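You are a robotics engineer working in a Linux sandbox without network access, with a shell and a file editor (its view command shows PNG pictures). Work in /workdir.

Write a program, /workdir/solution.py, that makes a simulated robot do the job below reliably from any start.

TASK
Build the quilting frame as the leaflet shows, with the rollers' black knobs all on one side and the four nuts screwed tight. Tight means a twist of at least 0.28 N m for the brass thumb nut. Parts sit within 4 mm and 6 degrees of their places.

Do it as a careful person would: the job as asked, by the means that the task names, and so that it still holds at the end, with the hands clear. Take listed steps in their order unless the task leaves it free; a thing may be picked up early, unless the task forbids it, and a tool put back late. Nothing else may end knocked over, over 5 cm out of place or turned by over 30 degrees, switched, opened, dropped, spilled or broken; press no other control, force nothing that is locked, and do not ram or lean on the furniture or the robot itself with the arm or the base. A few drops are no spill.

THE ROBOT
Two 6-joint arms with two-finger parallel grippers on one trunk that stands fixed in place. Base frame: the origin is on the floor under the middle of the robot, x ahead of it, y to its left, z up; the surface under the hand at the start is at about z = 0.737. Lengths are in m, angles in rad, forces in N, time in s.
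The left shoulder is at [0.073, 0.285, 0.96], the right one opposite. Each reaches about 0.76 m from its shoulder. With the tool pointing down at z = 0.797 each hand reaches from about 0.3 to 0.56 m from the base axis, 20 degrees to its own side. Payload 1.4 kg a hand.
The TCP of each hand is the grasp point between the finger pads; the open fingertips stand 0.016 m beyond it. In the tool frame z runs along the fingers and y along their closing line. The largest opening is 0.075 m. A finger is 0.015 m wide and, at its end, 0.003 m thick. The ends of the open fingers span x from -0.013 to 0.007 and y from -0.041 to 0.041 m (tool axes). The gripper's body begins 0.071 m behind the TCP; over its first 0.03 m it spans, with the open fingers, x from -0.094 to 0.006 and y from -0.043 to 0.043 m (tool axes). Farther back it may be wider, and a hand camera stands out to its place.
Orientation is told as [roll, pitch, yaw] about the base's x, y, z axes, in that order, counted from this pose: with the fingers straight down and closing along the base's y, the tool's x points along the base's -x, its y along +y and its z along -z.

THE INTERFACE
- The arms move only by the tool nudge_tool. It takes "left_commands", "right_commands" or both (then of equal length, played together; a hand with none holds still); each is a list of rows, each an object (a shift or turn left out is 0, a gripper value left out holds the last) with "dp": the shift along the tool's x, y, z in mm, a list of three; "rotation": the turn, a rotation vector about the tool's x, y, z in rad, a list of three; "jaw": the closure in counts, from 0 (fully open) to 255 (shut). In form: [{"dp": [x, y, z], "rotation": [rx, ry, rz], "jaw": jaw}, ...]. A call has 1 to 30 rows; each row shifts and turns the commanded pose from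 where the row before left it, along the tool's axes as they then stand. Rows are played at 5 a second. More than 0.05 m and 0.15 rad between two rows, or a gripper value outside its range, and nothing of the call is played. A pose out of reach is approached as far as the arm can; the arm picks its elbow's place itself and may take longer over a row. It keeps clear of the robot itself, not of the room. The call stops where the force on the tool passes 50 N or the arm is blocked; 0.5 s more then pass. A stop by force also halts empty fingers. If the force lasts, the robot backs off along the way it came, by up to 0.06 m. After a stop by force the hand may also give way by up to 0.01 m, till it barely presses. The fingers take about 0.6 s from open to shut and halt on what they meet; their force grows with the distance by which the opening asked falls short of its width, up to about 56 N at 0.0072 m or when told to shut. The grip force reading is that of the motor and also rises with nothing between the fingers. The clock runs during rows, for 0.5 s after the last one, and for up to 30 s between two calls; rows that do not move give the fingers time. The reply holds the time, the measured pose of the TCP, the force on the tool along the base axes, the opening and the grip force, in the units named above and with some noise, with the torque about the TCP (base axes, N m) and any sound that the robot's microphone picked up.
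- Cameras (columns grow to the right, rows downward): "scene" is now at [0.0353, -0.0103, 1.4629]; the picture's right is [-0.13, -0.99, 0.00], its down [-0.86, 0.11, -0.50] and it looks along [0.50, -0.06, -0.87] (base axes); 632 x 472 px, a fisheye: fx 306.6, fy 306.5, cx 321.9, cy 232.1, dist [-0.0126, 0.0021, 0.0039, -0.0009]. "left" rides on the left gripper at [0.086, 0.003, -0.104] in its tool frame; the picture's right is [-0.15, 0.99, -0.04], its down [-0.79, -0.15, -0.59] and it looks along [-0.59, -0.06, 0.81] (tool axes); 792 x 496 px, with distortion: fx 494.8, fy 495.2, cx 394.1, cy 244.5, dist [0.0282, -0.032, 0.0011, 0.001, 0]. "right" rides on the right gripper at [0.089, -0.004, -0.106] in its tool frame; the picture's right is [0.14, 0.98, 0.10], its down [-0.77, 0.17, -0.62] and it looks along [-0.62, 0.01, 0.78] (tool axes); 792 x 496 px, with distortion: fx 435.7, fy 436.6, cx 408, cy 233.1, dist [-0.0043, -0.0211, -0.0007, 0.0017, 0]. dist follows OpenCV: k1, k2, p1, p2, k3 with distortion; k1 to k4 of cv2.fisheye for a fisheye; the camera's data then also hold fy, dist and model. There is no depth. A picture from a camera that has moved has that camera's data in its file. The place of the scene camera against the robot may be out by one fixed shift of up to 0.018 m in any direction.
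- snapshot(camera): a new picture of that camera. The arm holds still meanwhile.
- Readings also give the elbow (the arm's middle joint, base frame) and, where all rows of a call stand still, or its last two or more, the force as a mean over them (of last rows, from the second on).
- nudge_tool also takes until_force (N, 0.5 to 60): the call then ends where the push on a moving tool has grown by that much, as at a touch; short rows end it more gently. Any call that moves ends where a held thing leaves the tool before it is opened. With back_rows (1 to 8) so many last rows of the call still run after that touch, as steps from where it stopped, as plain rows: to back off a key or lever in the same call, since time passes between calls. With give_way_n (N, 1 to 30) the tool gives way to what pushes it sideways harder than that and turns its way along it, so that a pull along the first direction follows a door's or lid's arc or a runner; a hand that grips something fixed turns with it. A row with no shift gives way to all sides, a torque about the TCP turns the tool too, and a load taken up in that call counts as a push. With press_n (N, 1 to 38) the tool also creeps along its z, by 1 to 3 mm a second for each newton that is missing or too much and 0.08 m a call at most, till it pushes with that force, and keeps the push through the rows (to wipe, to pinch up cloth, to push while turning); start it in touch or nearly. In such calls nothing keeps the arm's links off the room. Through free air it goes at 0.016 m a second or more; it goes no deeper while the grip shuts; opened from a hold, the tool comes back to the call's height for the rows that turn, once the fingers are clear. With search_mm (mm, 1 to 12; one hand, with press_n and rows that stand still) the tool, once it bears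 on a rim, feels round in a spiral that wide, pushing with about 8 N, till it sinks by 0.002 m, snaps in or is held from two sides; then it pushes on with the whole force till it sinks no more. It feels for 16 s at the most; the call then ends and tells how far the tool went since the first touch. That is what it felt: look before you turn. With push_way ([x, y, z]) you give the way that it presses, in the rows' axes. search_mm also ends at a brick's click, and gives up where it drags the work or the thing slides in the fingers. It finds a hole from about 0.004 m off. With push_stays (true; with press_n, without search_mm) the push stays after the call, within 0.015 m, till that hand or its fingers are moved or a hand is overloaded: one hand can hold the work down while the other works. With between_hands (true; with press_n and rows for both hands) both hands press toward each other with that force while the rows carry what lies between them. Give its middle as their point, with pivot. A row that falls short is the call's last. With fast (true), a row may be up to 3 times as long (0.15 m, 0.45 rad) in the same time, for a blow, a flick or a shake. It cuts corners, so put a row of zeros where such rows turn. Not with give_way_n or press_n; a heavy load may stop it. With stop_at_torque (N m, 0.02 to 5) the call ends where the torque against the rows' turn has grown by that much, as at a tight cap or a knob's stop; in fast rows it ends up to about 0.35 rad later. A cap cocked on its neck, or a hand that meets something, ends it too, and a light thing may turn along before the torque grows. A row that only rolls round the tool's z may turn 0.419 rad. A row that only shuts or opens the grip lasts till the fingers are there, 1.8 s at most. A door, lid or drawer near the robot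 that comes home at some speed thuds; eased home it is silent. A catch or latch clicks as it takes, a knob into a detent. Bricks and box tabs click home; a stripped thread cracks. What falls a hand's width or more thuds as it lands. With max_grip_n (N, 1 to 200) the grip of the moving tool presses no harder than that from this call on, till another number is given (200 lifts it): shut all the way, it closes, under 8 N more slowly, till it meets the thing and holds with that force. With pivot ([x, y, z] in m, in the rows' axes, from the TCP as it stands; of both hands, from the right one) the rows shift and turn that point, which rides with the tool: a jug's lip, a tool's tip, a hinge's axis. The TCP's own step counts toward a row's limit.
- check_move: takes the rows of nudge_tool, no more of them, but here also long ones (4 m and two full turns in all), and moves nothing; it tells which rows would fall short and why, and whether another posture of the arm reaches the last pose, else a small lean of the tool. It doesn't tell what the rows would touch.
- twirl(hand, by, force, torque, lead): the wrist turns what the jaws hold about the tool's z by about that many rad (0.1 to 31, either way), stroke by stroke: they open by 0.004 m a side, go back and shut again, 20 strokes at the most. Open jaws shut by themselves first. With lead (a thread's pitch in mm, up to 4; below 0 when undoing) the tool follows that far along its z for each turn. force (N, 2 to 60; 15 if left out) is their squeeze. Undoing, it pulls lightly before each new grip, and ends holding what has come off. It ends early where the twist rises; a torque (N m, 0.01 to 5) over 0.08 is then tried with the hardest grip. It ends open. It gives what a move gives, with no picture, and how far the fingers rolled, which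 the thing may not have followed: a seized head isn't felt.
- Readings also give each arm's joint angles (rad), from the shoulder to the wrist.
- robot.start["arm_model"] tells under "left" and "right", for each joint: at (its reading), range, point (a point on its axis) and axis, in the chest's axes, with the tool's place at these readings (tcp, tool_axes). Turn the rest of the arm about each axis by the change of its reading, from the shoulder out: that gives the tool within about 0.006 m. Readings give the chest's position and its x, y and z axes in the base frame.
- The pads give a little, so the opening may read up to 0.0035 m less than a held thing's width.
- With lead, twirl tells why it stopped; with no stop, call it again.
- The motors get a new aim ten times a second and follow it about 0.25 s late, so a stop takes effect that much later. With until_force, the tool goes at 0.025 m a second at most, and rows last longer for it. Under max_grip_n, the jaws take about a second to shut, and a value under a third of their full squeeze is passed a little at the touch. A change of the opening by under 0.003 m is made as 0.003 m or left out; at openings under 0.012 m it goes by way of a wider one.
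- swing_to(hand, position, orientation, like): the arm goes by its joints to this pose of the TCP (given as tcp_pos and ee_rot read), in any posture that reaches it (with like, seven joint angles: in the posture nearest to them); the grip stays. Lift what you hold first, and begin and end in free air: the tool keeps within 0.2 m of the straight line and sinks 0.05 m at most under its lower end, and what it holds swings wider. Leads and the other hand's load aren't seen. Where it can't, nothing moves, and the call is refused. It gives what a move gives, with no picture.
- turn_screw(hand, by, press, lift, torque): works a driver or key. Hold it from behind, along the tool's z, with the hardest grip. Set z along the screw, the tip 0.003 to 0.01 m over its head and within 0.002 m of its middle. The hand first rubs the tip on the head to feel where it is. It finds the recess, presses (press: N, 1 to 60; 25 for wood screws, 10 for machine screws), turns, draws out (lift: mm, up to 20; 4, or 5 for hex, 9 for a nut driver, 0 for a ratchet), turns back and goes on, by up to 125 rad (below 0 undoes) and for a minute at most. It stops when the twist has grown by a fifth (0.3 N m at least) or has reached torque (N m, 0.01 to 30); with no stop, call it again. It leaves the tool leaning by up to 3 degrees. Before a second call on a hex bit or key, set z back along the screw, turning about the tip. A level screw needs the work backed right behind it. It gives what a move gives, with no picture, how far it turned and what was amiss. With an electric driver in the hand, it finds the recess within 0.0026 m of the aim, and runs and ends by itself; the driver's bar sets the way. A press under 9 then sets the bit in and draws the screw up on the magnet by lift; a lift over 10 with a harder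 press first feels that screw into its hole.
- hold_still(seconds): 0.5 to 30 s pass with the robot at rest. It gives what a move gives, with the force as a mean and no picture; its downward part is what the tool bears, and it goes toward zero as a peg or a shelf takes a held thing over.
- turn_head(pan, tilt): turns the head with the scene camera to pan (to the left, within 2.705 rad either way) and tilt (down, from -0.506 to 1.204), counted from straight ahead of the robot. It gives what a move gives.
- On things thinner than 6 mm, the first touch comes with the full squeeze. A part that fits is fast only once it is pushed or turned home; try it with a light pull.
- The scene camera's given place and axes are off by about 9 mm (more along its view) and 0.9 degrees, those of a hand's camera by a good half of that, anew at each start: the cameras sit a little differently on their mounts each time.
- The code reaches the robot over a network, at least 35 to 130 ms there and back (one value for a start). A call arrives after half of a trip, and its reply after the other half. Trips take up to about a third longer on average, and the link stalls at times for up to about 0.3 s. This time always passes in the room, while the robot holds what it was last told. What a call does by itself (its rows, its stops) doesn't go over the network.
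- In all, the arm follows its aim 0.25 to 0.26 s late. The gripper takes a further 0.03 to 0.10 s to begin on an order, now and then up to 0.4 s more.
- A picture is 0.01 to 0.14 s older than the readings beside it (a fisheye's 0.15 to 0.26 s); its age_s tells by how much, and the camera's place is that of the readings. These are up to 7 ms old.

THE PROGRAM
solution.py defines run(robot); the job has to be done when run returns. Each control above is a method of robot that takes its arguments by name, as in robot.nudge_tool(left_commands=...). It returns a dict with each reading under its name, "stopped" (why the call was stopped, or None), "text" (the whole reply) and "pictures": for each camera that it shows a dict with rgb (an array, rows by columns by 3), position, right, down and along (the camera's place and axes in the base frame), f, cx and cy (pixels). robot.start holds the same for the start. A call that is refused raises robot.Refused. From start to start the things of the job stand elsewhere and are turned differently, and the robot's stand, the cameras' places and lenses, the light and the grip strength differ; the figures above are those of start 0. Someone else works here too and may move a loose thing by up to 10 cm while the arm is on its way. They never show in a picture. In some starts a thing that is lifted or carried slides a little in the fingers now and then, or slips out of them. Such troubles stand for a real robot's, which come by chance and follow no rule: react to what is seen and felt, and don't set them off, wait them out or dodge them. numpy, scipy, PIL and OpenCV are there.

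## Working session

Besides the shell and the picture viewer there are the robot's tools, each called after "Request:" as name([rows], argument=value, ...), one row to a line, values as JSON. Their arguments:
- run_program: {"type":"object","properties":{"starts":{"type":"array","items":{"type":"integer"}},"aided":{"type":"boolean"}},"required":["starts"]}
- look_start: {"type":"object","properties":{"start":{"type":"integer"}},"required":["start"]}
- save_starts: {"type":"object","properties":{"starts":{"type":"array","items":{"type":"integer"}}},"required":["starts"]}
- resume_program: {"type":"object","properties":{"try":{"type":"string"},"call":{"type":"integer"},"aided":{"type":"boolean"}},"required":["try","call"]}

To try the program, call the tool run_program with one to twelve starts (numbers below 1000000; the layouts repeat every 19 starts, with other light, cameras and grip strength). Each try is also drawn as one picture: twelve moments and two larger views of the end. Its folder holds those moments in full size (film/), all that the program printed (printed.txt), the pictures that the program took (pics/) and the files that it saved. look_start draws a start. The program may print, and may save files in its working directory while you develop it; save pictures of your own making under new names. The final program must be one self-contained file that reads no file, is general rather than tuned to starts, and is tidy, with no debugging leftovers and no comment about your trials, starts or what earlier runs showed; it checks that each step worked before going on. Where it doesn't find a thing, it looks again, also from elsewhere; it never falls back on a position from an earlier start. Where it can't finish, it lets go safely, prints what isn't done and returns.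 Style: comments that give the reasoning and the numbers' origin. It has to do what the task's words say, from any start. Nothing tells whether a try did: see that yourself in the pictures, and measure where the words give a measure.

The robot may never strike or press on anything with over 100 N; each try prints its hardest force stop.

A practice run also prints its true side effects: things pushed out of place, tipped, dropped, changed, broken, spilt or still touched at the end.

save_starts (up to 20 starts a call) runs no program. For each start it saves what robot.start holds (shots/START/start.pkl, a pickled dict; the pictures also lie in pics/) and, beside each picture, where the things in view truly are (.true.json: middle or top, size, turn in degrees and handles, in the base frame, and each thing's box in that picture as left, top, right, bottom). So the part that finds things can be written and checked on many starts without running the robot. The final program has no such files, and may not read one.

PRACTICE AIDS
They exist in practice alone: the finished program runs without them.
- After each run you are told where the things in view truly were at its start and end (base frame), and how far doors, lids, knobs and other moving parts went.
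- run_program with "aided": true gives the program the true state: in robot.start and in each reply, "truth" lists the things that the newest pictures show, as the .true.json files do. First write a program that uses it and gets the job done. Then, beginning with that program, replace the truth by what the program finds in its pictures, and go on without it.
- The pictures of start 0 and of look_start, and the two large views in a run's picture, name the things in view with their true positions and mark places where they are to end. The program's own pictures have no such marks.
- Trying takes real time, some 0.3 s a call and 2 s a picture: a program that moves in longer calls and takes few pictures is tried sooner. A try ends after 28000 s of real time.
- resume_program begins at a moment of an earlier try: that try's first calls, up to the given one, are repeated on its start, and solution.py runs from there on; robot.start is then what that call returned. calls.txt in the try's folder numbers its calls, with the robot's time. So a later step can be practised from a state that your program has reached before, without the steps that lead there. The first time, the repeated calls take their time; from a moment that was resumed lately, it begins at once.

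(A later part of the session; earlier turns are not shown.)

```bash
cd /workdir && wc -l src/*.py dev/*.py && cat src/a_geom.py src/b_pic.py
```

```text
   295 src/a_geom.py
   164 src/b_pic.py
   313 src/c_arm.py
   315 src/d_world.py
   205 src/e_find.py
   364 src/f_plan.py
   540 src/g_job.py
    30 dev/ba.py
    30 dev/bandfit.py
    22 dev/cal1.py
    24 dev/cal2.py
    29 dev/cal3.py
    21 dev/colour.py
   141 dev/dbg.py
    66 dev/dims.py
    10 dev/ed.py
    15 dev/find2.py
    27 dev/find3.py
    14 dev/findtest.py
   135 dev/fit0.py
    13 dev/grip.py
     8 dev/grip2.py
    49 dev/grip3.py
    16 dev/handview.py
    21 dev/jlog.py
    13 dev/jlog2.py
   111 dev/kin.py
    15 dev/mont.py
    31 dev/plantest.py
    25 dev/quant.py
  2196 dev/sol.py
    15 dev/stats.py
    12 dev/stroketest.py
     6 dev/t1.py
    23 dev/tone.py
     9 dev/truthlog.py
    29 dev/vis0.py
  5352 total
"""Builds the table frame for mini quilts: legs, rails, rollers, keeper bars, thumb nuts.

The arms' readings are centimetres and degrees off, while the parts fit with about a millimetre
of play.  So every picture is matched against a model of the kit, and one Kalman filter keeps
the parts' poses together with the errors of the arms and cameras.  The last millimetre of each
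fit is found by touch, and each step is checked in a picture before the next begins.
"""
import contextlib
import itertools

import cv2
import numpy as np
from scipy.ndimage import gaussian_filter1d
from scipy.spatial import ConvexHull
from scipy.spatial.transform import Rotation

# ------------------------------------------------------------------------------------------
# Poses
# ------------------------------------------------------------------------------------------
MM = 0.001
DEG = np.pi / 180
EX, EY, EZ = np.eye(3)
DOWN = np.diag([-1.0, 1.0, -1.0])  # the tool's axes at roll = pitch = yaw = 0
norm = np.linalg.norm


def unit(v):
    return np.asarray(v, float) / (norm(v) + 1e-12)


def turn(vector):
    """Rotation matrix of a rotation vector."""
    return cv2.Rodrigues(np.array(vector, float))[0]


def turn_of(R):
    """Rotation vector of a rotation matrix."""
    return Rotation.from_matrix(R[:3, :3]).as_rotvec()


def pose(R=None, p=None):
    M = np.eye(4)
    if R is not None:
        M[:3, :3] = R
    if p is not None:
        M[:3, 3] = p
    return M


def inverse(M):
    return pose(M[:3, :3].T, -M[:3, :3].T @ M[:3, 3])


def apply(M, points):
    return np.asarray(points) @ M[:3, :3].T + M[:3, 3]


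def shifted(M, d):
    return pose(M[:3, :3], M[:3, 3] + d)


def turned(M, vector, about):
    """M turned about a point, both given in M's parent frame."""
    R = turn(vector)
    return pose(R, about - R @ about) @ M


def nudged(M, twist):
    """M shifted by twist[:3] and turned by twist[3:] about its own origin."""
    return pose(turn(twist[3:]) @ M[:3, :3], M[:3, 3] + twist[:3])


def difference(A, B):
    """The twist that nudges B into A."""
    return np.r_[A[:3, 3] - B[:3, 3], turn_of(A[:3, :3] @ B[:3, :3].T)]


def flat(p, yaw=0.0):
    return pose(turn(EZ * yaw), p)


def yaw_of(M):
    return np.arctan2(M[1, 0], M[0, 0])


def tool_pose(p, yaw=0.0, tilt=0.0, lean=0.0):
    """Tool pose: tilt swings the fingers away from the camera's side, lean along the jaws."""
    return pose(turn(EZ * yaw) @ turn(-EY * tilt) @ turn(EX * lean) @ DOWN, p)


def lever(r, R=np.eye(3)):
    """6 x 6 map from a twist in the axes R to the twist of a point r away, in base axes."""
    M = np.zeros((6, 6))
    M[:3, :3] = M[3:, 3:] = R
    M[:3, 3:] = np.array([[0, r[2], -r[1]], [-r[2], 0, r[0]], [r[1], -r[0], 0]]) @ R
    return M


# ------------------------------------------------------------------------------------------
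# Shapes
# ------------------------------------------------------------------------------------------
MAT, TABLE, DARK, LIGHT, BRASS, STEEL, CLOTH, BLACK, HOLE, FINGER, UNKNOWN = range(11)
# Warmth log(R/B) and lightness log(G) of each material's upper face, counted from the blue
# mat.  Only their steps across an edge are used, which colour cast and exposure don't change.
TONES = np.array([[0, 0], [.55, .8], [.6, .1], [.67, .65], [1.15, .55], [.22, .8], [.34, .65],
                  [.27, -.35], [.72, -1.0], [.28, -.45], [0, 0]])
SIDE_SHADE = 0.6  # how much lower the lightness of an upright face is
# log(R/G), log(G/B) and log(G), again counted from the mat: medians over many pictures.
COLOURS = {MAT: (0, 0, 0), DARK: (.38, .35, 0), LIGHT: (.31, .47, .5), BRASS: (.33, .8, .2),
           CLOTH: (.14, .23, .75), FINGER: (.15, .2, -.5)}

# The kit in mm, measured from pictures, at its largest size; the filter finds each kit's scale.
BASE_SIZE, BASE_X = (200, 316, 20), 35
SOCKET_X, SOCKET_Y, SOCKET = 75, 132, 16.5
LEG_SIDE, LEG_BODY, TENON, STUD = 23.7, 70, 16, 47.5
BAR_LENGTH, BAR_WIDTH, RAIL_HEIGHT, KEEPER_HEIGHT = 184, 20, 24, 12
NOTCH_PITCH, NOTCH_WIDTH, NOTCH_DEPTH = 42, 13.3, 12.4
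ROLLER_BODY, ROLLER_DIAMETER, AXLE, KNOB = 242, 24.1, 11.8, 28
NUT_DIAMETER, NUT_HEIGHT, NUT_HEAD = 27, 14, 9.5
NUT_ENTRY, PITCH = 3, 1.25  # how far a nut slips over its stud before the M8 thread takes
BOARD_SIZE = (320, 860, 10)
RACK_Y, RACK_PITCH, RACK_HEIGHT = -395.5, 70, 20
CRADLE_X, CRADLE_Y, CRADLE_PITCH, CRADLE_AXIS = -4.7, 335.5, 60, 18


class Solid:
    """A convex piece of a body, with sample points along its edges."""

    def __init__(self, corners, material, points, tangents, axis=None):
        planes = ConvexHull(corners).equations
        self.planes = planes[np.unique(planes.round(6), axis=0, return_index=True)[1]]
        self.corners, self.material = corners, material
        self.points, self.tangents = points, tangents
        self.axis = axis  # of a cylinder
        self.middle = (corners.max(0) + corners.min(0)) / 2
        self.half = (corners.max(0) - corners.min(0)) / 2


def fractions(length):
    """Where to sample an edge; short edges get denser samples, as they fix a part lengthwise."""
    n = int(np.clip(1.6 * np.sqrt(length / MM), 2, 40))
    return np.arange(1, n + 1)[:, None] / (n + 1)


def block(corners, material):
    """A solid with a box's eight corners (mm), listed like binary numbers."""
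    corners = np.array(corners, float) * MM
    points, tangents = [], []
    for i, bit in itertools.product(range(8), (1, 2, 4)):
        if not i & bit:
            along = corners[i + bit] - corners[i]
            points.append(corners[i] + fractions(norm(along)) * along)
            tangents.append(np.tile(unit(along), (len(points[-1]), 1)))
    return Solid(corners, material, np.vstack(points), np.vstack(tangents))


def box(middle, size, material):
    signs = np.array(list(itertools.product((-.5, .5), repeat=3)))
    return block(np.add(middle, signs * size), material)


def rod(middle, axis, length, diameter, material):
    E, angles = np.eye(3), np.arange(20) * np.pi / 10
    radial = np.outer(np.cos(angles), E[axis - 2]) + np.outer(np.sin(angles), E[axis - 1])
    rims = np.vstack([middle + radial * diameter / 2 + E[axis] * length * k for k in (-.5, .5)])
    tangents = np.tile(np.cross(E[axis], radial), (2, 1))
    return Solid(rims * MM, material, rims * MM, tangents, axis)


def teeth(length, pitch, gap):
    """Middle and length of the four teeth that three notches leave of a bar."""
    ends = [-length / 2, *(k * pitch + s * gap for k in (-1, 0, 1) for s in (-.5, .5)), length / 2]
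    return [((a + b) / 2, b - a) for a, b in zip(ends[::2], ends[1::2])]


def bores(height):
    """Holes are drawn as dark plugs that stand a hair proud."""
    return [rod([x, 0, 0], 2, height + .02, 9, HOLE) for x in (-SOCKET_X, SOCKET_X)]


def kit_shapes():
    """Origins: board and base on their top, a leg at its shoulder, the others in the middle."""
    length, width, thick = BOARD_SIZE
    board = [box([0, 0, -thick / 2 - .1], [length, width, thick - .2], UNKNOWN),
             box([0, 0, -.5], [length - 6, width - 6, 1], MAT),
             box([0, 0, -.6], [length, width, 1], TABLE),
             box([0, RACK_Y, RACK_HEIGHT / 2], [260, 36, RACK_HEIGHT], LIGHT)]
    for x in (CRADLE_X - SOCKET_Y, CRADLE_X + SOCKET_Y):
        board.append(box([x, CRADLE_Y, 6], [12, 164, 12], LIGHT))
        board += [box([x, CRADLE_Y + y, 18], [12, size, 12], LIGHT)
                  for y, size in teeth(164, CRADLE_PITCH, 13)]
    base = [box([0, 0, -BASE_SIZE[2] / 2], BASE_SIZE, DARK)]
    base += [box([i * SOCKET_X, j * SOCKET_Y, -1], [SOCKET, SOCKET, 2.02], HOLE)
             for i in (-1, 1) for j in (-1, 1)]
    leg = [box([0, 0, LEG_BODY / 2], [LEG_SIDE, LEG_SIDE, LEG_BODY], LIGHT),
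           box([0, 0, -TENON / 2], [15.5, 15.5, TENON], LIGHT),
           rod([0, 0, LEG_BODY + STUD / 2], 2, STUD, 7.5, STEEL)]
    rail = [box([0, 0, -NOTCH_DEPTH / 2], [BAR_LENGTH, BAR_WIDTH, RAIL_HEIGHT - NOTCH_DEPTH], LIGHT)]
    rail += [box([x, 0, (RAIL_HEIGHT - NOTCH_DEPTH) / 2], [size, BAR_WIDTH, NOTCH_DEPTH], LIGHT)
             for x, size in teeth(BAR_LENGTH, NOTCH_PITCH, NOTCH_WIDTH)]
    keeper = [box([0, 0, 0], [BAR_LENGTH, BAR_WIDTH, KEEPER_HEIGHT], DARK)]
    roller = [rod([0, 0, 0], 0, 220, ROLLER_DIAMETER, CLOTH), rod([0, 0, 0], 0, ROLLER_BODY, 22.5, LIGHT),
              rod([-1, 0, 0], 0, 290, AXLE, LIGHT), rod([149.5, 0, 0], 0, 12, KNOB, BLACK)]
    nut = [rod([0, 0, (NUT_HEIGHT - NUT_HEAD) / 2], 2, NUT_HEAD, NUT_DIAMETER, BRASS),
           rod([0, 0, -NUT_HEAD / 2], 2, NUT_HEIGHT - NUT_HEAD, 16, BRASS),
           rod([0, 0, 0], 2, NUT_HEIGHT + .02, 8.4, HOLE)]
    return dict(board=board, base=base, leg=leg, rail=rail + bores(RAIL_HEIGHT),
                keeper=keeper + bores(KEEPER_HEIGHT), roller=roller, nut=nut)


SHAPES = kit_shapes()

# A finger's sections in the tool frame (mm), measured from its outline in the hand pictures:
# z, the heel's x, how far the heel lies behind the pad's plane, and the thickness.  The edge
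# toward the camera is straight, at FINGER_FRONT.
FINGER_SECTIONS = [(16, -3, 0, 2.6), (-10.6, -28.8, .7, 7.4), (-45, -61, 3, 22.5), (-54, -94, 3, 24.5)]
FINGER_FRONT, FINGER_TIP = 7, 16
PADS = np.array([2.5, 0, 12]) * MM  # the middle of the pads' ends


def finger_shapes(opening):
    solids, half = [], opening / MM / 2
    for side in (-1, 1):
        for i, pair in enumerate(zip(FINGER_SECTIONS, FINGER_SECTIONS[1:])):
            corners = [[x, side * (half + y), z] for z, heel, recess, thick in pair
                       for x, inner in ((heel, recess), (FINGER_FRONT, 0)) for y in (inner, thick)]
            solids.append(block(corners, FINGER if i < 2 else UNKNOWN))
    return solids + [box([-43, 0, -88], [102, 2 * half + 56, 50], UNKNOWN)]


class Body:
    """A rigid thing.  Its pose is kept relative to what carries it: board, base or hand."""

    def __init__(self, kind, slot=None, solids=None):
        self.kind, self.slot = kind, slot
        self.solids = SHAPES[kind] if solids is None else solids
        corners = np.vstack([s.corners for s in self.solids])
        self.bounds = (corners.max(0) + corners.min(0)) / 2, np.ptp(corners, axis=0) / 2
        self.parent, self.relative = None, None  # None while its place is unknown
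        self.pose, self.scale = np.eye(4), 1.0   # in the base frame; kept by World.refresh
        self.match, self.seen = 0.0, 0.0         # edges found in the last picture: share, number

    def samples(self, eye, finest):
        """Edge points, their tangents and their solids' numbers, with cylinders' outlines.
        Holes that span less than the angle finest are left out."""
        eye = apply(inverse(self.pose), eye) / self.scale
        points, tangents, owner = [], [], []
        for i, solid in enumerate(self.solids):
            if solid.material == HOLE and 2 * solid.half[0] < finest * norm(eye - solid.middle):
                continue
            points.append(solid.points)
            tangents.append(solid.tangents)
            count = len(solid.points)
            if solid.axis is not None:
                axis, radius = np.eye(3)[solid.axis], solid.half[solid.axis - 1]
                length = 2 * solid.half[solid.axis]
                toward = (eye - solid.middle) * (1 - axis)
                sine = min(radius / (norm(toward) + 1e-9), .99)
                across = np.cross(axis, unit(toward)) * np.sqrt(1 - sine ** 2)
                line = solid.middle + (fractions(length) - .5) * length * axis
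                for side in (-1, 1):
                    points.append(line + radius * (unit(toward) * sine + side * across))
                    tangents.append(np.tile(axis, (len(line), 1)))
                    count += len(line)
            owner.append(np.full(count, i))
        return (apply(self.pose, np.vstack(points) * self.scale),
                np.vstack(tangents) @ self.pose[:3, :3].T, np.concatenate(owner))


DECK = Body('robot', solids=[box([0, 0, 822], [330, 880, 56], UNKNOWN)])  # the plate under the arms


def cast(bodies, eye, rays):
    """First hit of each ray: depth, owner (100 * body + solid), material and normal."""
    n, rays = len(rays), np.asarray(rays)
    depth, owner = np.full(n, 9.0), np.full(n, -1)
    material, normal = np.full(n, TABLE), np.tile(EZ, (n, 1))
    for b, body in enumerate(bodies):
        start = apply(inverse(body.pose), eye) / body.scale
        ways = rays @ body.pose[:3, :3] / body.scale + 1e-12
        corners = np.vstack([s.corners for s in body.solids])
        t0, t1 = (corners.min(0) - start) / ways, (corners.max(0) - start) / ways
        near = np.flatnonzero(np.minimum(t0, t1).max(1) <= np.maximum(t0, t1).min(1))
        for i, solid in enumerate(body.solids if len(near) else ()):
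            slope = ways[near] @ solid.planes[:, :3].T + 1e-15
            t = -(solid.planes[:, :3] @ start + solid.planes[:, 3]) / slope
            entries = np.where(slope < 0, t, -9)
            entry = entries.max(1)
            hit = (entry <= np.where(slope > 0, t, 9).min(1)) & (entry > 0) & (entry < depth[near])
            k = near[hit]
            depth[k], owner[k], material[k] = entry[hit], 100 * b + i, solid.material
            normal[k] = solid.planes[entries[hit].argmax(1), :3] @ body.pose[:3, :3].T
    return depth, owner, material, normal


# ------------------------------------------------------------------------------------------
# Pictures
# ------------------------------------------------------------------------------------------
TONE_WEIGHT = np.array([1.0, 0.3])  # lightness counts less than warmth, as shadows change it


def tones_of(rgb):
    logs = np.log(rgb + 8)
    return np.stack([logs[..., 0] - logs[..., 2], logs[..., 1]], -1)


def lookup(image, pixels):
    return cv2.remap(image, pixels.astype(np.float32), None, cv2.INTER_LINEAR,
                     borderMode=cv2.BORDER_REPLICATE)


class Picture:
    def __init__(self, data, arm=None):
        axes = np.array([data['right'], data['down'], data['along']]).T
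        self.read = pose(Rotation.from_matrix(axes).as_matrix(), data['position'])
        self.pose, self.arm = self.read, arm
        self.focal = np.array([data['f'], data.get('fy', data['f'])])
        self.centre = np.array([data['cx'], data['cy']])
        self.fisheye = data.get('model') == 'fisheye'
        self.dist = np.array(data.get('dist', np.zeros(5)), float)
        self.rgb = np.asarray(data['rgb'], np.float32)
        self.tones = tones_of(self.rgb)
        self.size = np.array(self.rgb.shape[1::-1])
        self.blurs = {}

    def blurred(self, sigma):
        if sigma not in self.blurs:
            self.blurs[sigma] = cv2.GaussianBlur(self.tones, (0, 0), sigma)
        return self.blurs[sigma]

    def project(self, points):
        P = (np.asarray(points) - self.pose[:3, 3]) @ self.pose[:3, :3]
        z, k = np.maximum(P[..., 2], 1e-3), self.dist
        x, y = P[..., 0] / z, P[..., 1] / z
        if self.fisheye:
            r = np.hypot(x, y) + 1e-9
            t = np.arctan(r) ** 2
            gain = np.sqrt(t) * (1 + t * (k[0] + t * (k[1] + t * (k[2] + t * k[3])))) / r
            u, v = x * gain, y * gain
        else:
            t = np.minimum(x * x + y * y, 1.6)  # the polynomial folds back outside the picture
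            gain = 1 + t * (k[0] + t * (k[1] + t * k[4]))
            u = x * gain + 2 * k[2] * x * y + k[3] * (t + 2 * x * x)
            v = y * gain + 2 * k[3] * x * y + k[2] * (t + 2 * y * y)
        return np.stack([u, v], -1) * self.focal + self.centre

    def rays(self, pixels):
        """Directions through pixels, scaled to a depth of 1."""
        K = np.array([[self.focal[0], 0, self.centre[0]], [0, self.focal[1], self.centre[1]], EZ])
        undistort = cv2.fisheye.undistortPoints if self.fisheye else cv2.undistortPoints
        xy = undistort(np.array(pixels, float).reshape(-1, 1, 2), K, self.dist).reshape(-1, 2)
        return np.c_[xy, np.ones(len(xy))] @ self.pose[:3, :3].T

    def colours(self, pixels):
        """In the terms of COLOURS."""
        r, g, b = np.moveaxis(np.log(lookup(cv2.blur(self.rgb, (1, 1) if self.fisheye else (3, 3)), pixels) + 4), -1, 0)
        return np.stack([r - g, g - b, g], -1)

    def inside(self, pixels, margin=5):
        return ((pixels > margin) & (pixels < self.size - 1 - margin)).all(-1)


class Edges:
    """The edge points of some bodies that a picture should show, and the tone step at each."""

    def __init__(self, picture, bodies, wanted):
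        eye = picture.pose[:3, 3]
        parts = [(i, *b.samples(eye, 5 / picture.focal[0])) for i, b in enumerate(bodies) if b in wanted]
        points = np.vstack([p[1] for p in parts])
        owner = np.concatenate([100 * p[0] + p[3] for p in parts])
        pixels = picture.project(points)
        along = picture.project(points + 1e-4 * np.vstack([p[2] for p in parts])) - pixels
        depth = (points - eye) @ picture.pose[:3, 2]
        length = norm(along, axis=1) + 1e-12
        normals = np.c_[-along[:, 1], along[:, 0]] / length[:, None]
        k = np.flatnonzero((depth > .03) & picture.inside(pixels)
                           & (length * depth / picture.focal[0] > .25e-4))
        self.step, self.unlike = np.zeros((0, 2)), np.zeros(0, bool)
        if len(k):
            # Two rays on each side tell what meets there, and that no second edge is so near
            # that the two would blur into one.
            near, far = (.6, 1.8) if picture.fisheye else (1, 3.2)
            probes = np.vstack([pixels[k] + d * normals[k] for d in (-far, -near, near, far)])
            hit, who, material, normal = (a.reshape(4, len(k), *a.shape[1:])
                                          for a in cast(bodies, eye, picture.rays(probes)))
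            alike = (material[:3] == material[1:]) & (
                ((normal[:3] * normal[1:]).sum(2) > .6) | (material[:3] == FINGER))
            good = (((who[1:3] == owner[k]) & (abs(hit[1:3] - depth[k]) < .008)).any(0)
                    & (hit[1:3] > depth[k] - .008).all(0) & (material != UNKNOWN).all(0)
                    & alike[0] & ~alike[1] & alike[2])
            tone = TONES[material]
            tone[..., 1] += SIDE_SHADE * (normal[..., 2].clip(0) - 1) * (material < HOLE)
            self.step, self.unlike = (tone[3] - tone[0])[good], (material[0] != material[3])[good]
            k = k[good]
        self.points, self.pixels, self.normals = points[k], pixels[k], normals[k]
        self.body = owner[k] // 100
        # How surely each should show; a crease within one material is often lit alike on both sides.
        self.strength = np.clip((self.step ** 2) @ TONE_WEIGHT / .15, .15, np.where(self.unlike, 1, .3))
        self.slope = np.stack([(picture.project(self.points + 1e-5 * e) - self.pixels) / 1e-5
                               for e in np.eye(3)], -1)  # pixels per metre

    def candidates(self, picture, reach):
        """The four likeliest picture edges along each normal: offsets (px) and weights."""
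        s = np.arange(-reach - 3, reach + 3.01, .5)
        along = np.c_[self.normals[:, 1], -self.normals[:, 0]][:, None]
        line = self.pixels[:, None] + s[:, None] * self.normals[:, None]
        profile = sum(lookup(picture.rgb, line + d * along) for d in (-1.5, -.5, .5, 1.5)) / 4
        slope = 2 * norm(gaussian_filter1d(profile, 1.8, axis=1, order=1), axis=2)
        smooth = gaussian_filter1d(profile, 1.5, axis=1)
        before, here, after = slope[:, 4:-6], slope[:, 5:-5], slope[:, 6:-4]
        peak = (here > before) & (here >= after)
        offset = s[5:-5] + peak * .25 * (before - after) / np.minimum(before - 2 * here + after, -1e-6)
        contrast = np.clip((here / (smooth[:, 5:-5].mean(2) + 30) - .025) / .1, 0, 1)
        # Where two clearly different materials meet, the step must also go the right way.
        tones = tones_of(smooth)
        size = (self.step ** 2) @ TONE_WEIGHT
        agree = ((tones[:, 10:] - tones[:, :-10]) * (self.step * TONE_WEIGHT)[:, None]).sum(2)
        agree = np.clip(1.8 * agree / np.maximum(size, 1e-3)[:, None], 0, 1)
        trust = (np.clip(size / .25, 0, 1) * self.unlike)[:, None]
        weight = peak * contrast * (1 - trust + trust * agree)
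        best = np.argsort(-weight, axis=1)[:, :4]
        return np.take_along_axis(offset, best, 1), np.take_along_axis(weight, best, 1)

    def search(self, picture, motion, rng, signed, tries=500):
        """Cross-entropy search for the unit-normal state change that fits best, from coarse
        to fine; motion gives each point's pixel shift for each state.  Unless signed, any step
        counts, as the hand's shadow can turn the expected one round."""
        k = rng.permutation(len(motion))[:260]
        pixels, normals, step = self.pixels[k], self.normals[k], self.step[k]
        U, S, V = np.linalg.svd(motion[k].reshape(2 * len(k), -1), full_matrices=False)
        n = int(np.clip((S / np.sqrt(len(k)) > .5).sum(), 2, 8))
        shifts = (U[:, :n] * S[:n]).T
        want = step * TONE_WEIGHT / np.maximum((step ** 2) @ TONE_WEIGHT, .15)[:, None]
        mean, spread = np.zeros(n), 1.5 * np.eye(n)
        widest = min(S[0] / np.sqrt(len(k)), 4 if picture.fisheye else 10 if signed else 5)
        sizes = [s for s in (10, 7, 5, 3.5, 2.5, 1.8, 1.3) if s <= max(widest, 2.5)]
        for size in sizes[:1] + sizes:
            trial = rng.multivariate_normal(mean, spread, tries)
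            trial[0] = mean
            at = pixels + (trial @ shifts).reshape(tries, -1, 2)
            image = picture.blurred(.6 * size)
            found = lookup(image, at + size * normals) - lookup(image, at - size * normals)
            if signed:
                score = np.clip((found * want).sum(2), -.3, .8)
            else:
                score = np.minimum(abs(found) @ np.float32([3, 2]), .8)
            score = score.mean(1) - .002 * (trial ** 2).sum(1)
            best = trial[np.argsort(-score)[:24]]
            mean, spread = best.mean(0), .75 * np.cov(best.T) + .25 * spread
        return mean @ V[:n]


def nearest_edges(offsets, weights, expected, sigma):
    """Soft choice among candidates: the offset, and the belief that it is the edge at all."""
    p = weights * np.exp(-.5 * ((offsets - expected[:, None]) / np.reshape(sigma, (-1, 1))) ** 2)
    total = p.sum(1)
    return (p * offsets).sum(1) / (total + 1e-12), total / (total + .12)
```

```bash
cd /workdir && cat src/c_arm.py
```

```text
# ------------------------------------------------------------------------------------------
# Arms
# ------------------------------------------------------------------------------------------
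class Trouble(Exception):
    """A step did not work out; the caller looks again and tries anew."""


JOINTS = [0, 1, 3, 4, 5, 6]  # the readings list seven angles, of which the third is fixed
# Measured on these arms, shoulder to wrist.  A joint slides only while its aim leads it, by a
# sum of four terms (rad): a fixed one and one for the way it moves, then the change of both
# per N m by which gravity's torque exceeds the usual.  Each arm learns its own as it goes.
LEADS = 1e-3 * np.array([[0, -3, 0, 0, 0, 0], [7, 26, 18, 23, 18, 17], [0, -.5, 0, -4, 0, 0], [0, 1, 1, 0, 0, 0]])
LEADS_SPREAD = 1e-3 * np.array([[2, 5, 5, 5, 3, 3], [2, 4, 4, 4, 3, 3], [0, 1, 1, 8, 8, 0], [0, 1.5, 1.5, 5, 0, 0]])
USUAL_TORQUE = np.array([0, 9, 5.4, .7, 0, 0])
STIFFNESS = np.array([80, 80, 80, 12, 12, 12])       # of the servos, N m / rad
JITTER = np.array([.45, .45, .45, 2, 2, 2]) * 1e-3   # each new aim of the tool is off by this much
BACKLASH = 2.5e-3
# Prior spread of what separates an arm's readings from the truth: its mount (shift, turn),
# the joints' zero points, their sag per N m of gravity and their backlash, the fingers' place
# on the wrist, a remainder that holds only for the present posture, and the camera's place on
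# the hand (shift, turn).
ARM_ERRORS = 1e-3 * np.array([4, 4, 3, 10, 12, 8] + [12, 15, 20, 25, 25, 15] + [0, 2, 4, 10, 10, 5]
                             + [1.2] * 6 + [1, .5, 1] + [.8, .8, .9, 2.5, 2.5, 2.5] + [4, 4, 6, 6, 6, 6])
REMAINDER, CAMERA = slice(27, 33), slice(33, 39)
USUAL_BACKLASH = np.array([2.7, 1.5, .8, 2, 2.6, 2.2]) * 1e-3


class Link:
    """The robot, with its newest readings."""

    def __init__(self, robot):
        self.robot, self.reading = robot, robot.start

    def call(self, name, **arguments):
        try:
            reply = getattr(self.robot, name)(**arguments)
        except self.robot.Refused as refusal:
            raise Trouble(f'{name} was refused: {refusal}') from None
        if 'left_tcp_pos' in reply:
            self.reading = reply
        return reply


class Arm:
    """Kinematics, the errors of the readings, and motion that makes up for joint friction."""

    def __init__(self, link, name, slot):
        self.link, self.name, self.slot = link, name, slot
        self.side = 1 if name == 'left' else -1
        start = link.reading
        model = start['arm_model'][name]
        chest = pose(np.array(start['chest axes']).T, start['chest position'])
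        self.zero = np.array(model['at'])[JOINTS]
        self.limits = np.array(model['range'])[JOINTS]
        self.points = apply(chest, model['point'])[JOINTS]
        self.axes = np.array([unit(chest[:3, :3] @ model['axis'][j]) for j in JOINTS])
        home = chest @ pose(np.array(model['tool_axes']).T, model['tcp'])
        self.home = pose(Rotation.from_matrix(home[:3, :3]).as_matrix(), home[:3, 3])
        self.measure_links()
        self.camera = inverse(self.home) @ Picture(start['pictures'][name]).read
        self.errors = np.zeros(len(ARM_ERRORS))
        self.q = self.zero.copy()       # joint angles as read
        self.aim = self.home.copy()     # the commanded pose, which the rows move
        self.aim_q = self.zero.copy()
        self.aim_known = True
        self.play = np.zeros(6)         # the side of its backlash at which each joint rests
        self.leads, self.leads_P = LEADS.ravel(), np.diag(LEADS_SPREAD.ravel() ** 2)
        self.pose = self.home.copy()    # the fingers' true pose; kept by World.refresh
        self.fingers = Body('fingers', solids=finger_shapes(self.opening))
        self.fingers.parent, self.fingers.relative = self, np.eye(4)
        self.held, self.calibrated = None, False

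    # --- kinematics
    def chain(self, q):
        """Tool pose, and each joint's point and axis."""
        R, p, points, axes = np.eye(3), np.zeros(3), [], []
        for point, axis, angle in zip(self.points, self.axes, q - self.zero):
            points.append(R @ point + p)
            axes.append(R @ axis)
            R = R @ turn(axis * angle)
            p = points[-1] - R @ point
        return pose(R, p) @ self.home, np.array(points), np.array(axes)

    def jacobian(self, q, point=(0, 0, 0)):
        """Twist of a point of the tool for each joint."""
        tool, points, axes = self.chain(q)
        return np.vstack([np.cross(axes, apply(tool, point) - points).T, axes.T])

    def measure_links(self):
        """Link lengths, from the posture with the upper arm upright and the tool hanging."""
        tool, P, A = self.chain(np.array([0, 0, 1, 1, 1, 0]) * np.pi / 2)
        self.wrist = apply(inverse(tool), [P[5, 0], P[5, 1], P[4, 2]])
        self.foot, self.shoulder = P[0, :2], (P[1, 0] - P[0, 0], P[1, 2])
        self.lengths = (P[2, 2] - P[1, 2], norm(P[3] - P[2]), P[3, 2] - P[4, 2])
        self.crook = np.arctan2(P[3, 2] - P[2, 2], P[3, 0] - P[2, 0])
        self.signs = np.sign([A[0, 2], A[4, 0], A[5, 2]])

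    def solve(self, M):
        """Joint angles that read as the pose M, in closed form: joints 2 to 4 are parallel and
        the wrist's centre lies in their plane.  None if the arm is too short."""
        upper, fore, drop = self.lengths
        centre = apply(M, self.wrist)
        out = centre[:2] - self.foot
        heading = np.arctan2(out[1], out[0])
        Q = turn(-EZ * heading) @ M[:3, :3] @ DOWN
        pitch, lean = np.arctan2(Q[0, 2], Q[2, 2]), np.arcsin(np.clip(-Q[1, 2], -1, 1))
        x = np.hypot(*out) + drop * np.sin(pitch) - self.shoulder[0]
        z = centre[2] + drop * np.cos(pitch) - self.shoulder[1]
        cosine = (x * x + z * z - upper ** 2 - fore ** 2) / (2 * upper * fore)
        if abs(cosine) >= 1:
            return None
        bend = np.arccos(cosine)
        q2 = np.arctan2(x, z) - np.arctan2(fore * np.sin(bend), upper + fore * cosine)
        q3 = bend + self.crook
        return np.array([heading * self.signs[0], q2, q3, pitch - q2 - q3 + np.pi,
                         np.pi / 2 + lean * self.signs[1], np.arctan2(Q[1, 0], Q[1, 1]) * self.signs[2]])

    def room(self, q):
        """Least angle left to a joint's end or to an elbow too straight to steer."""
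        if q is None:
            return -1.0
        return min((q - self.limits[:, 0]).min(), (self.limits[:, 1] - q).min(),
                   (q[2] - self.crook - .2) / 2)

    def joint_errors(self, q):
        """For each joint the factors of its three errors: 1, gravity's torque, backlash side."""
        tool, P, A = self.chain(q)
        middles = np.array([(P[1] + P[2]) / 2, (P[2] + P[3]) / 2, (P[3] + P[4]) / 2, P[5],
                            apply(tool, [-.03, 0, -.11])])
        weights = np.array([12, 9, 4.5, 4, 7])  # N, rough: the filter scales them
        torque = np.zeros(6)
        for j in range(1, 6):
            moment = weights[j - 1:] @ (middles[j - 1:] - P[j])
            torque[j] = moment[0] * A[j, 1] - moment[1] * A[j, 0]
        return np.array([np.ones(6), torque, -self.play])

    def true_pose(self, q):
        e = self.errors
        q = q + (self.joint_errors(q) * e[6:24].reshape(3, 6)).sum(0) - USUAL_BACKLASH * self.play
        M = turned(self.chain(q)[0], e[3:6], self.points[0])
        return nudged(shifted(M, e[:3] + M[:3, :3] @ e[24:27]), e[REMAINDER])

    def error_jacobian(self):
        """Twist of the fingers for each of the arm's errors (the camera's own move nothing)."""
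        J = self.jacobian(self.q)
        return np.hstack([lever(self.pose[:3, 3] - self.points[0]),
                          *(J * factor for factor in self.joint_errors(self.q)),
                          lever(np.zeros(3), self.pose[:3, :3])[:, :3], np.eye(6), np.zeros((6, 6))])

    def reach(self, M, margin=.04):
        """Joint readings at which the fingers truly stand at M, or None."""
        asked = M
        for _ in range(2):
            q = self.solve(asked)
            if q is None:
                return None
            asked = nudged(asked, difference(M, self.true_pose(q)))
        q = self.solve(asked)
        return q if self.room(q) > margin else None

    # --- readings
    def value(self, name):
        return np.array(self.link.reading[f'{self.name}_{name}'])

    @property
    def opening(self):
        return float(self.value('grip_width'))

    def read(self, camera=None):
        """Joint angles from all readings together: the listed angles and the tool's turn come
        in steps of 0.1 degrees, a picture's axes and the positions much finer."""
        listed = self.value('joint angles')[JOINTS]
        if camera is None:
            R = Rotation.from_euler('xyz', self.value('ee_rot')).as_matrix() @ DOWN
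            tool, fine = pose(R, self.value('tcp_pos')), 1
        else:
            tool, fine = camera @ inverse(self.camera), 4
        weights = np.array([8, 8, 8, fine, fine, fine])
        J = self.jacobian(listed) * weights[:, None]
        miss = difference(tool, self.chain(listed)[0]) * weights
        q = listed + np.linalg.solve(J.T @ J + np.eye(6), J.T @ miss)
        self.play = np.clip(self.play + (q - self.q) / BACKLASH, -1, 1)
        self.q = q

    # --- motion
    def nudge(self, rows, **options):
        reply = self.link.call('nudge_tool', **{self.name + '_commands': rows}, **options)
        self.read()
        if reply['stopped'] or 'out of reach' in reply['text'] or set(options) - {'max_grip_n'}:
            self.aim_known = False
        return reply

    def anchor(self):
        """After a stop or a pressing call the commanded pose is unknown: set it to where the
        tool stands, which also takes all load off the work."""
        if not self.aim_known:
            aim = self.chain(self.q)[0]
            angles = Rotation.from_matrix(aim[:3, :3] @ DOWN).as_euler('xyz')
            self.aim, self.aim_q, self.aim_known = aim, self.q.copy(), True
            self.link.call('swing_to', hand=self.name, position=aim[:3, 3].tolist(),
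                           orientation=angles.tolist(), like=self.value('joint angles').tolist())
            self.read()

    def rows_to(self, aim_q):
        """Rows that bring the commanded pose to these joint angles, within a row's limits."""
        aim_q = np.clip(aim_q, self.limits[:, 0] + .01, self.limits[:, 1] - .01)
        step = difference(self.chain(aim_q)[0], self.aim)
        count = int(max(norm(step[:3]) / .04, norm(step[3:]) / .14)) + 1
        rows = []
        for q in np.linspace(self.aim_q, aim_q, count + 1)[1:]:
            M = self.chain(q)[0]
            D = inverse(self.aim) @ M
            rows.append({'dp': (D[:3, 3] / MM).tolist(), 'rotation': turn_of(D).tolist()})
            self.aim = M
        self.aim_q = aim_q
        return rows

    def command(self, aims, **options):
        """Play joint aims, then a row at rest for the wrist to finish creeping."""
        rows = [row for q in aims for row in self.rows_to(q)] + [{'dp': [0, 0, 0]}]
        for i in range(0, len(rows), 30):
            try:
                reply = self.nudge(rows[i:i + 30], **options)
            except Trouble:
                self.aim_known = False
                raise
            if not self.aim_known:
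                raise Trouble(f'the {self.name} arm stopped: {reply["stopped"] or "out of reach"}')

    def lead_terms(self, q, way):
        """The matrix that turns self.leads into each joint's lead."""
        load = self.joint_errors(q)[1] - USUAL_TORQUE
        return np.hstack([np.diag(factor) for factor in (np.ones(6), way, load, way * load)])

    def jitter(self):
        """The joints' share of the aim's jitter; ten times the usual with a nearly straight elbow."""
        return np.linalg.inv(self.jacobian(self.q)) * JITTER

    def follow(self, path, force=None):
        """Go through joint readings, each joint's aim leading it enough to overcome friction.
        force: given when the tool is in touch, what it is to exert (base axes)."""
        self.anchor()
        start, way, aims = self.q.copy(), np.zeros(6), []
        turning_point = start.copy()
        for q in path:
            moves = abs(q - turning_point) > 1e-3
            way = np.where(moves, np.sign(q - turning_point), way)
            turning_point = np.where(moves, q, turning_point)
            push = 0 if force is None else self.jacobian(q)[:3].T @ force / STIFFNESS
            aims.append(q + self.lead_terms(q, way) @ self.leads + push)
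        self.command(aims)
        lately = way * (path[-1] - (path[-4] if len(path) > 3 else start))
        self.play = np.where(lately > .012, way, self.play)
        self.leads_P[:6, :6] += np.diag(LEADS_SPREAD[0] ** 2) * np.clip(abs(self.q - start).max() / 2, .01, .25)
        if force is None:
            self.learn(way, lately > (len(path) > 1) * 3 * norm(self.jitter(), axis=1))

    def learn(self, way, slid):
        """A joint that slid right to its stop shows the lead that it needs."""
        H, jitter = self.lead_terms(self.q, way)[slid], self.jitter()[slid]
        surprise = (self.aim_q - self.q)[slid] - H @ self.leads
        S = H @ self.leads_P @ H.T + jitter @ jitter.T + np.eye(len(H)) * 1.5e-3 ** 2
        if slid.any():
            outlier = max(1, surprise @ np.linalg.solve(S, surprise) / (4 * len(H)))
            gain = self.leads_P @ H.T @ np.linalg.inv(S * outlier)
            self.leads, self.leads_P = self.leads + gain @ surprise, self.leads_P - gain @ H @ self.leads_P

    def line(self, goal, step=.012, start=None):
        """Joint readings along the straight way to a true pose; None where out of reach."""
        start = self.true_pose(self.q) if start is None else start
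        twist = difference(goal, start)
        count = int(max(norm(twist[:3]), .2 * norm(twist[3:])) / step) + 1
        path = [self.reach(nudged(start, twist * (i + 1) / count), .015) for i in range(count)]
        return None if any(q is None for q in path) else path

    def move(self, goal, step=.012, force=None):
        path = self.line(goal, step)
        if path is None:
            raise Trouble(f'the {self.name} arm does not reach {goal[:3, 3].round(3)}')
        self.follow(path, force)

    def settle(self, goal, point, within, tries):
        """Correct until a point of the tool lies within so many mm and mrad of the goal, and
        return the miss.  Every joint that moves errs a little, so only those worth it are moved."""
        allowed, offset = np.array(within) * 1e-3, pose(p=point)
        draws = np.random.default_rng(0).normal(size=(2, 100, 6))
        for attempt in range(tries + 1):
            miss = difference(goal @ offset, self.true_pose(self.q) @ offset) / allowed
            if abs(miss).max() < 1 + attempt / tries / 2 or attempt == tries:
                break
            J, jitter = self.jacobian(self.q, point) / allowed[:, None], self.jitter()
            errors, band = draws[0] @ jitter.T + draws[1] * LEADS_SPREAD[0] / 3, self.leads[6:12]
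            options = []
            for chosen in list(itertools.product((0, 1), repeat=6))[1:]:
                A = J * chosen
                step = np.linalg.solve(A.T @ A + np.eye(6) / .06 ** 2, A.T @ miss)
                slack = USUAL_BACKLASH * (np.sign(step) - self.play) * chosen
                lead = step + slack + np.sign(step) * band + errors
                moved = lead - lead.clip(-band - abs(slack), band + abs(slack))
                options.append((((miss - moved @ J.T) ** 2).mean(), [self.q + step + slack]))
            # Near full stretch the jitter does no harm to joints that all slide along with it:
            # fold the arm by a millimetre or two, and come out again.
            fold = 3 * jitter @ unit(jitter[2]) * [0, 1, 1, 1, 0, 0]
            end = self.q + step + USUAL_BACKLASH * (np.sign(np.where(fold, -fold, step)) - self.play)
            options.append((1.5 * ((errors @ J.T) ** 2).mean(), [end + fold, end]))
            self.follow(min(options, key=lambda option: option[0])[1])
        return miss * allowed

    def jaws(self, opening, force=200):
        counts = int(np.clip(round(255 * (1 - opening / .075)), 0, 255))
        self.nudge([{'jaw': counts}], max_grip_n=force)
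```

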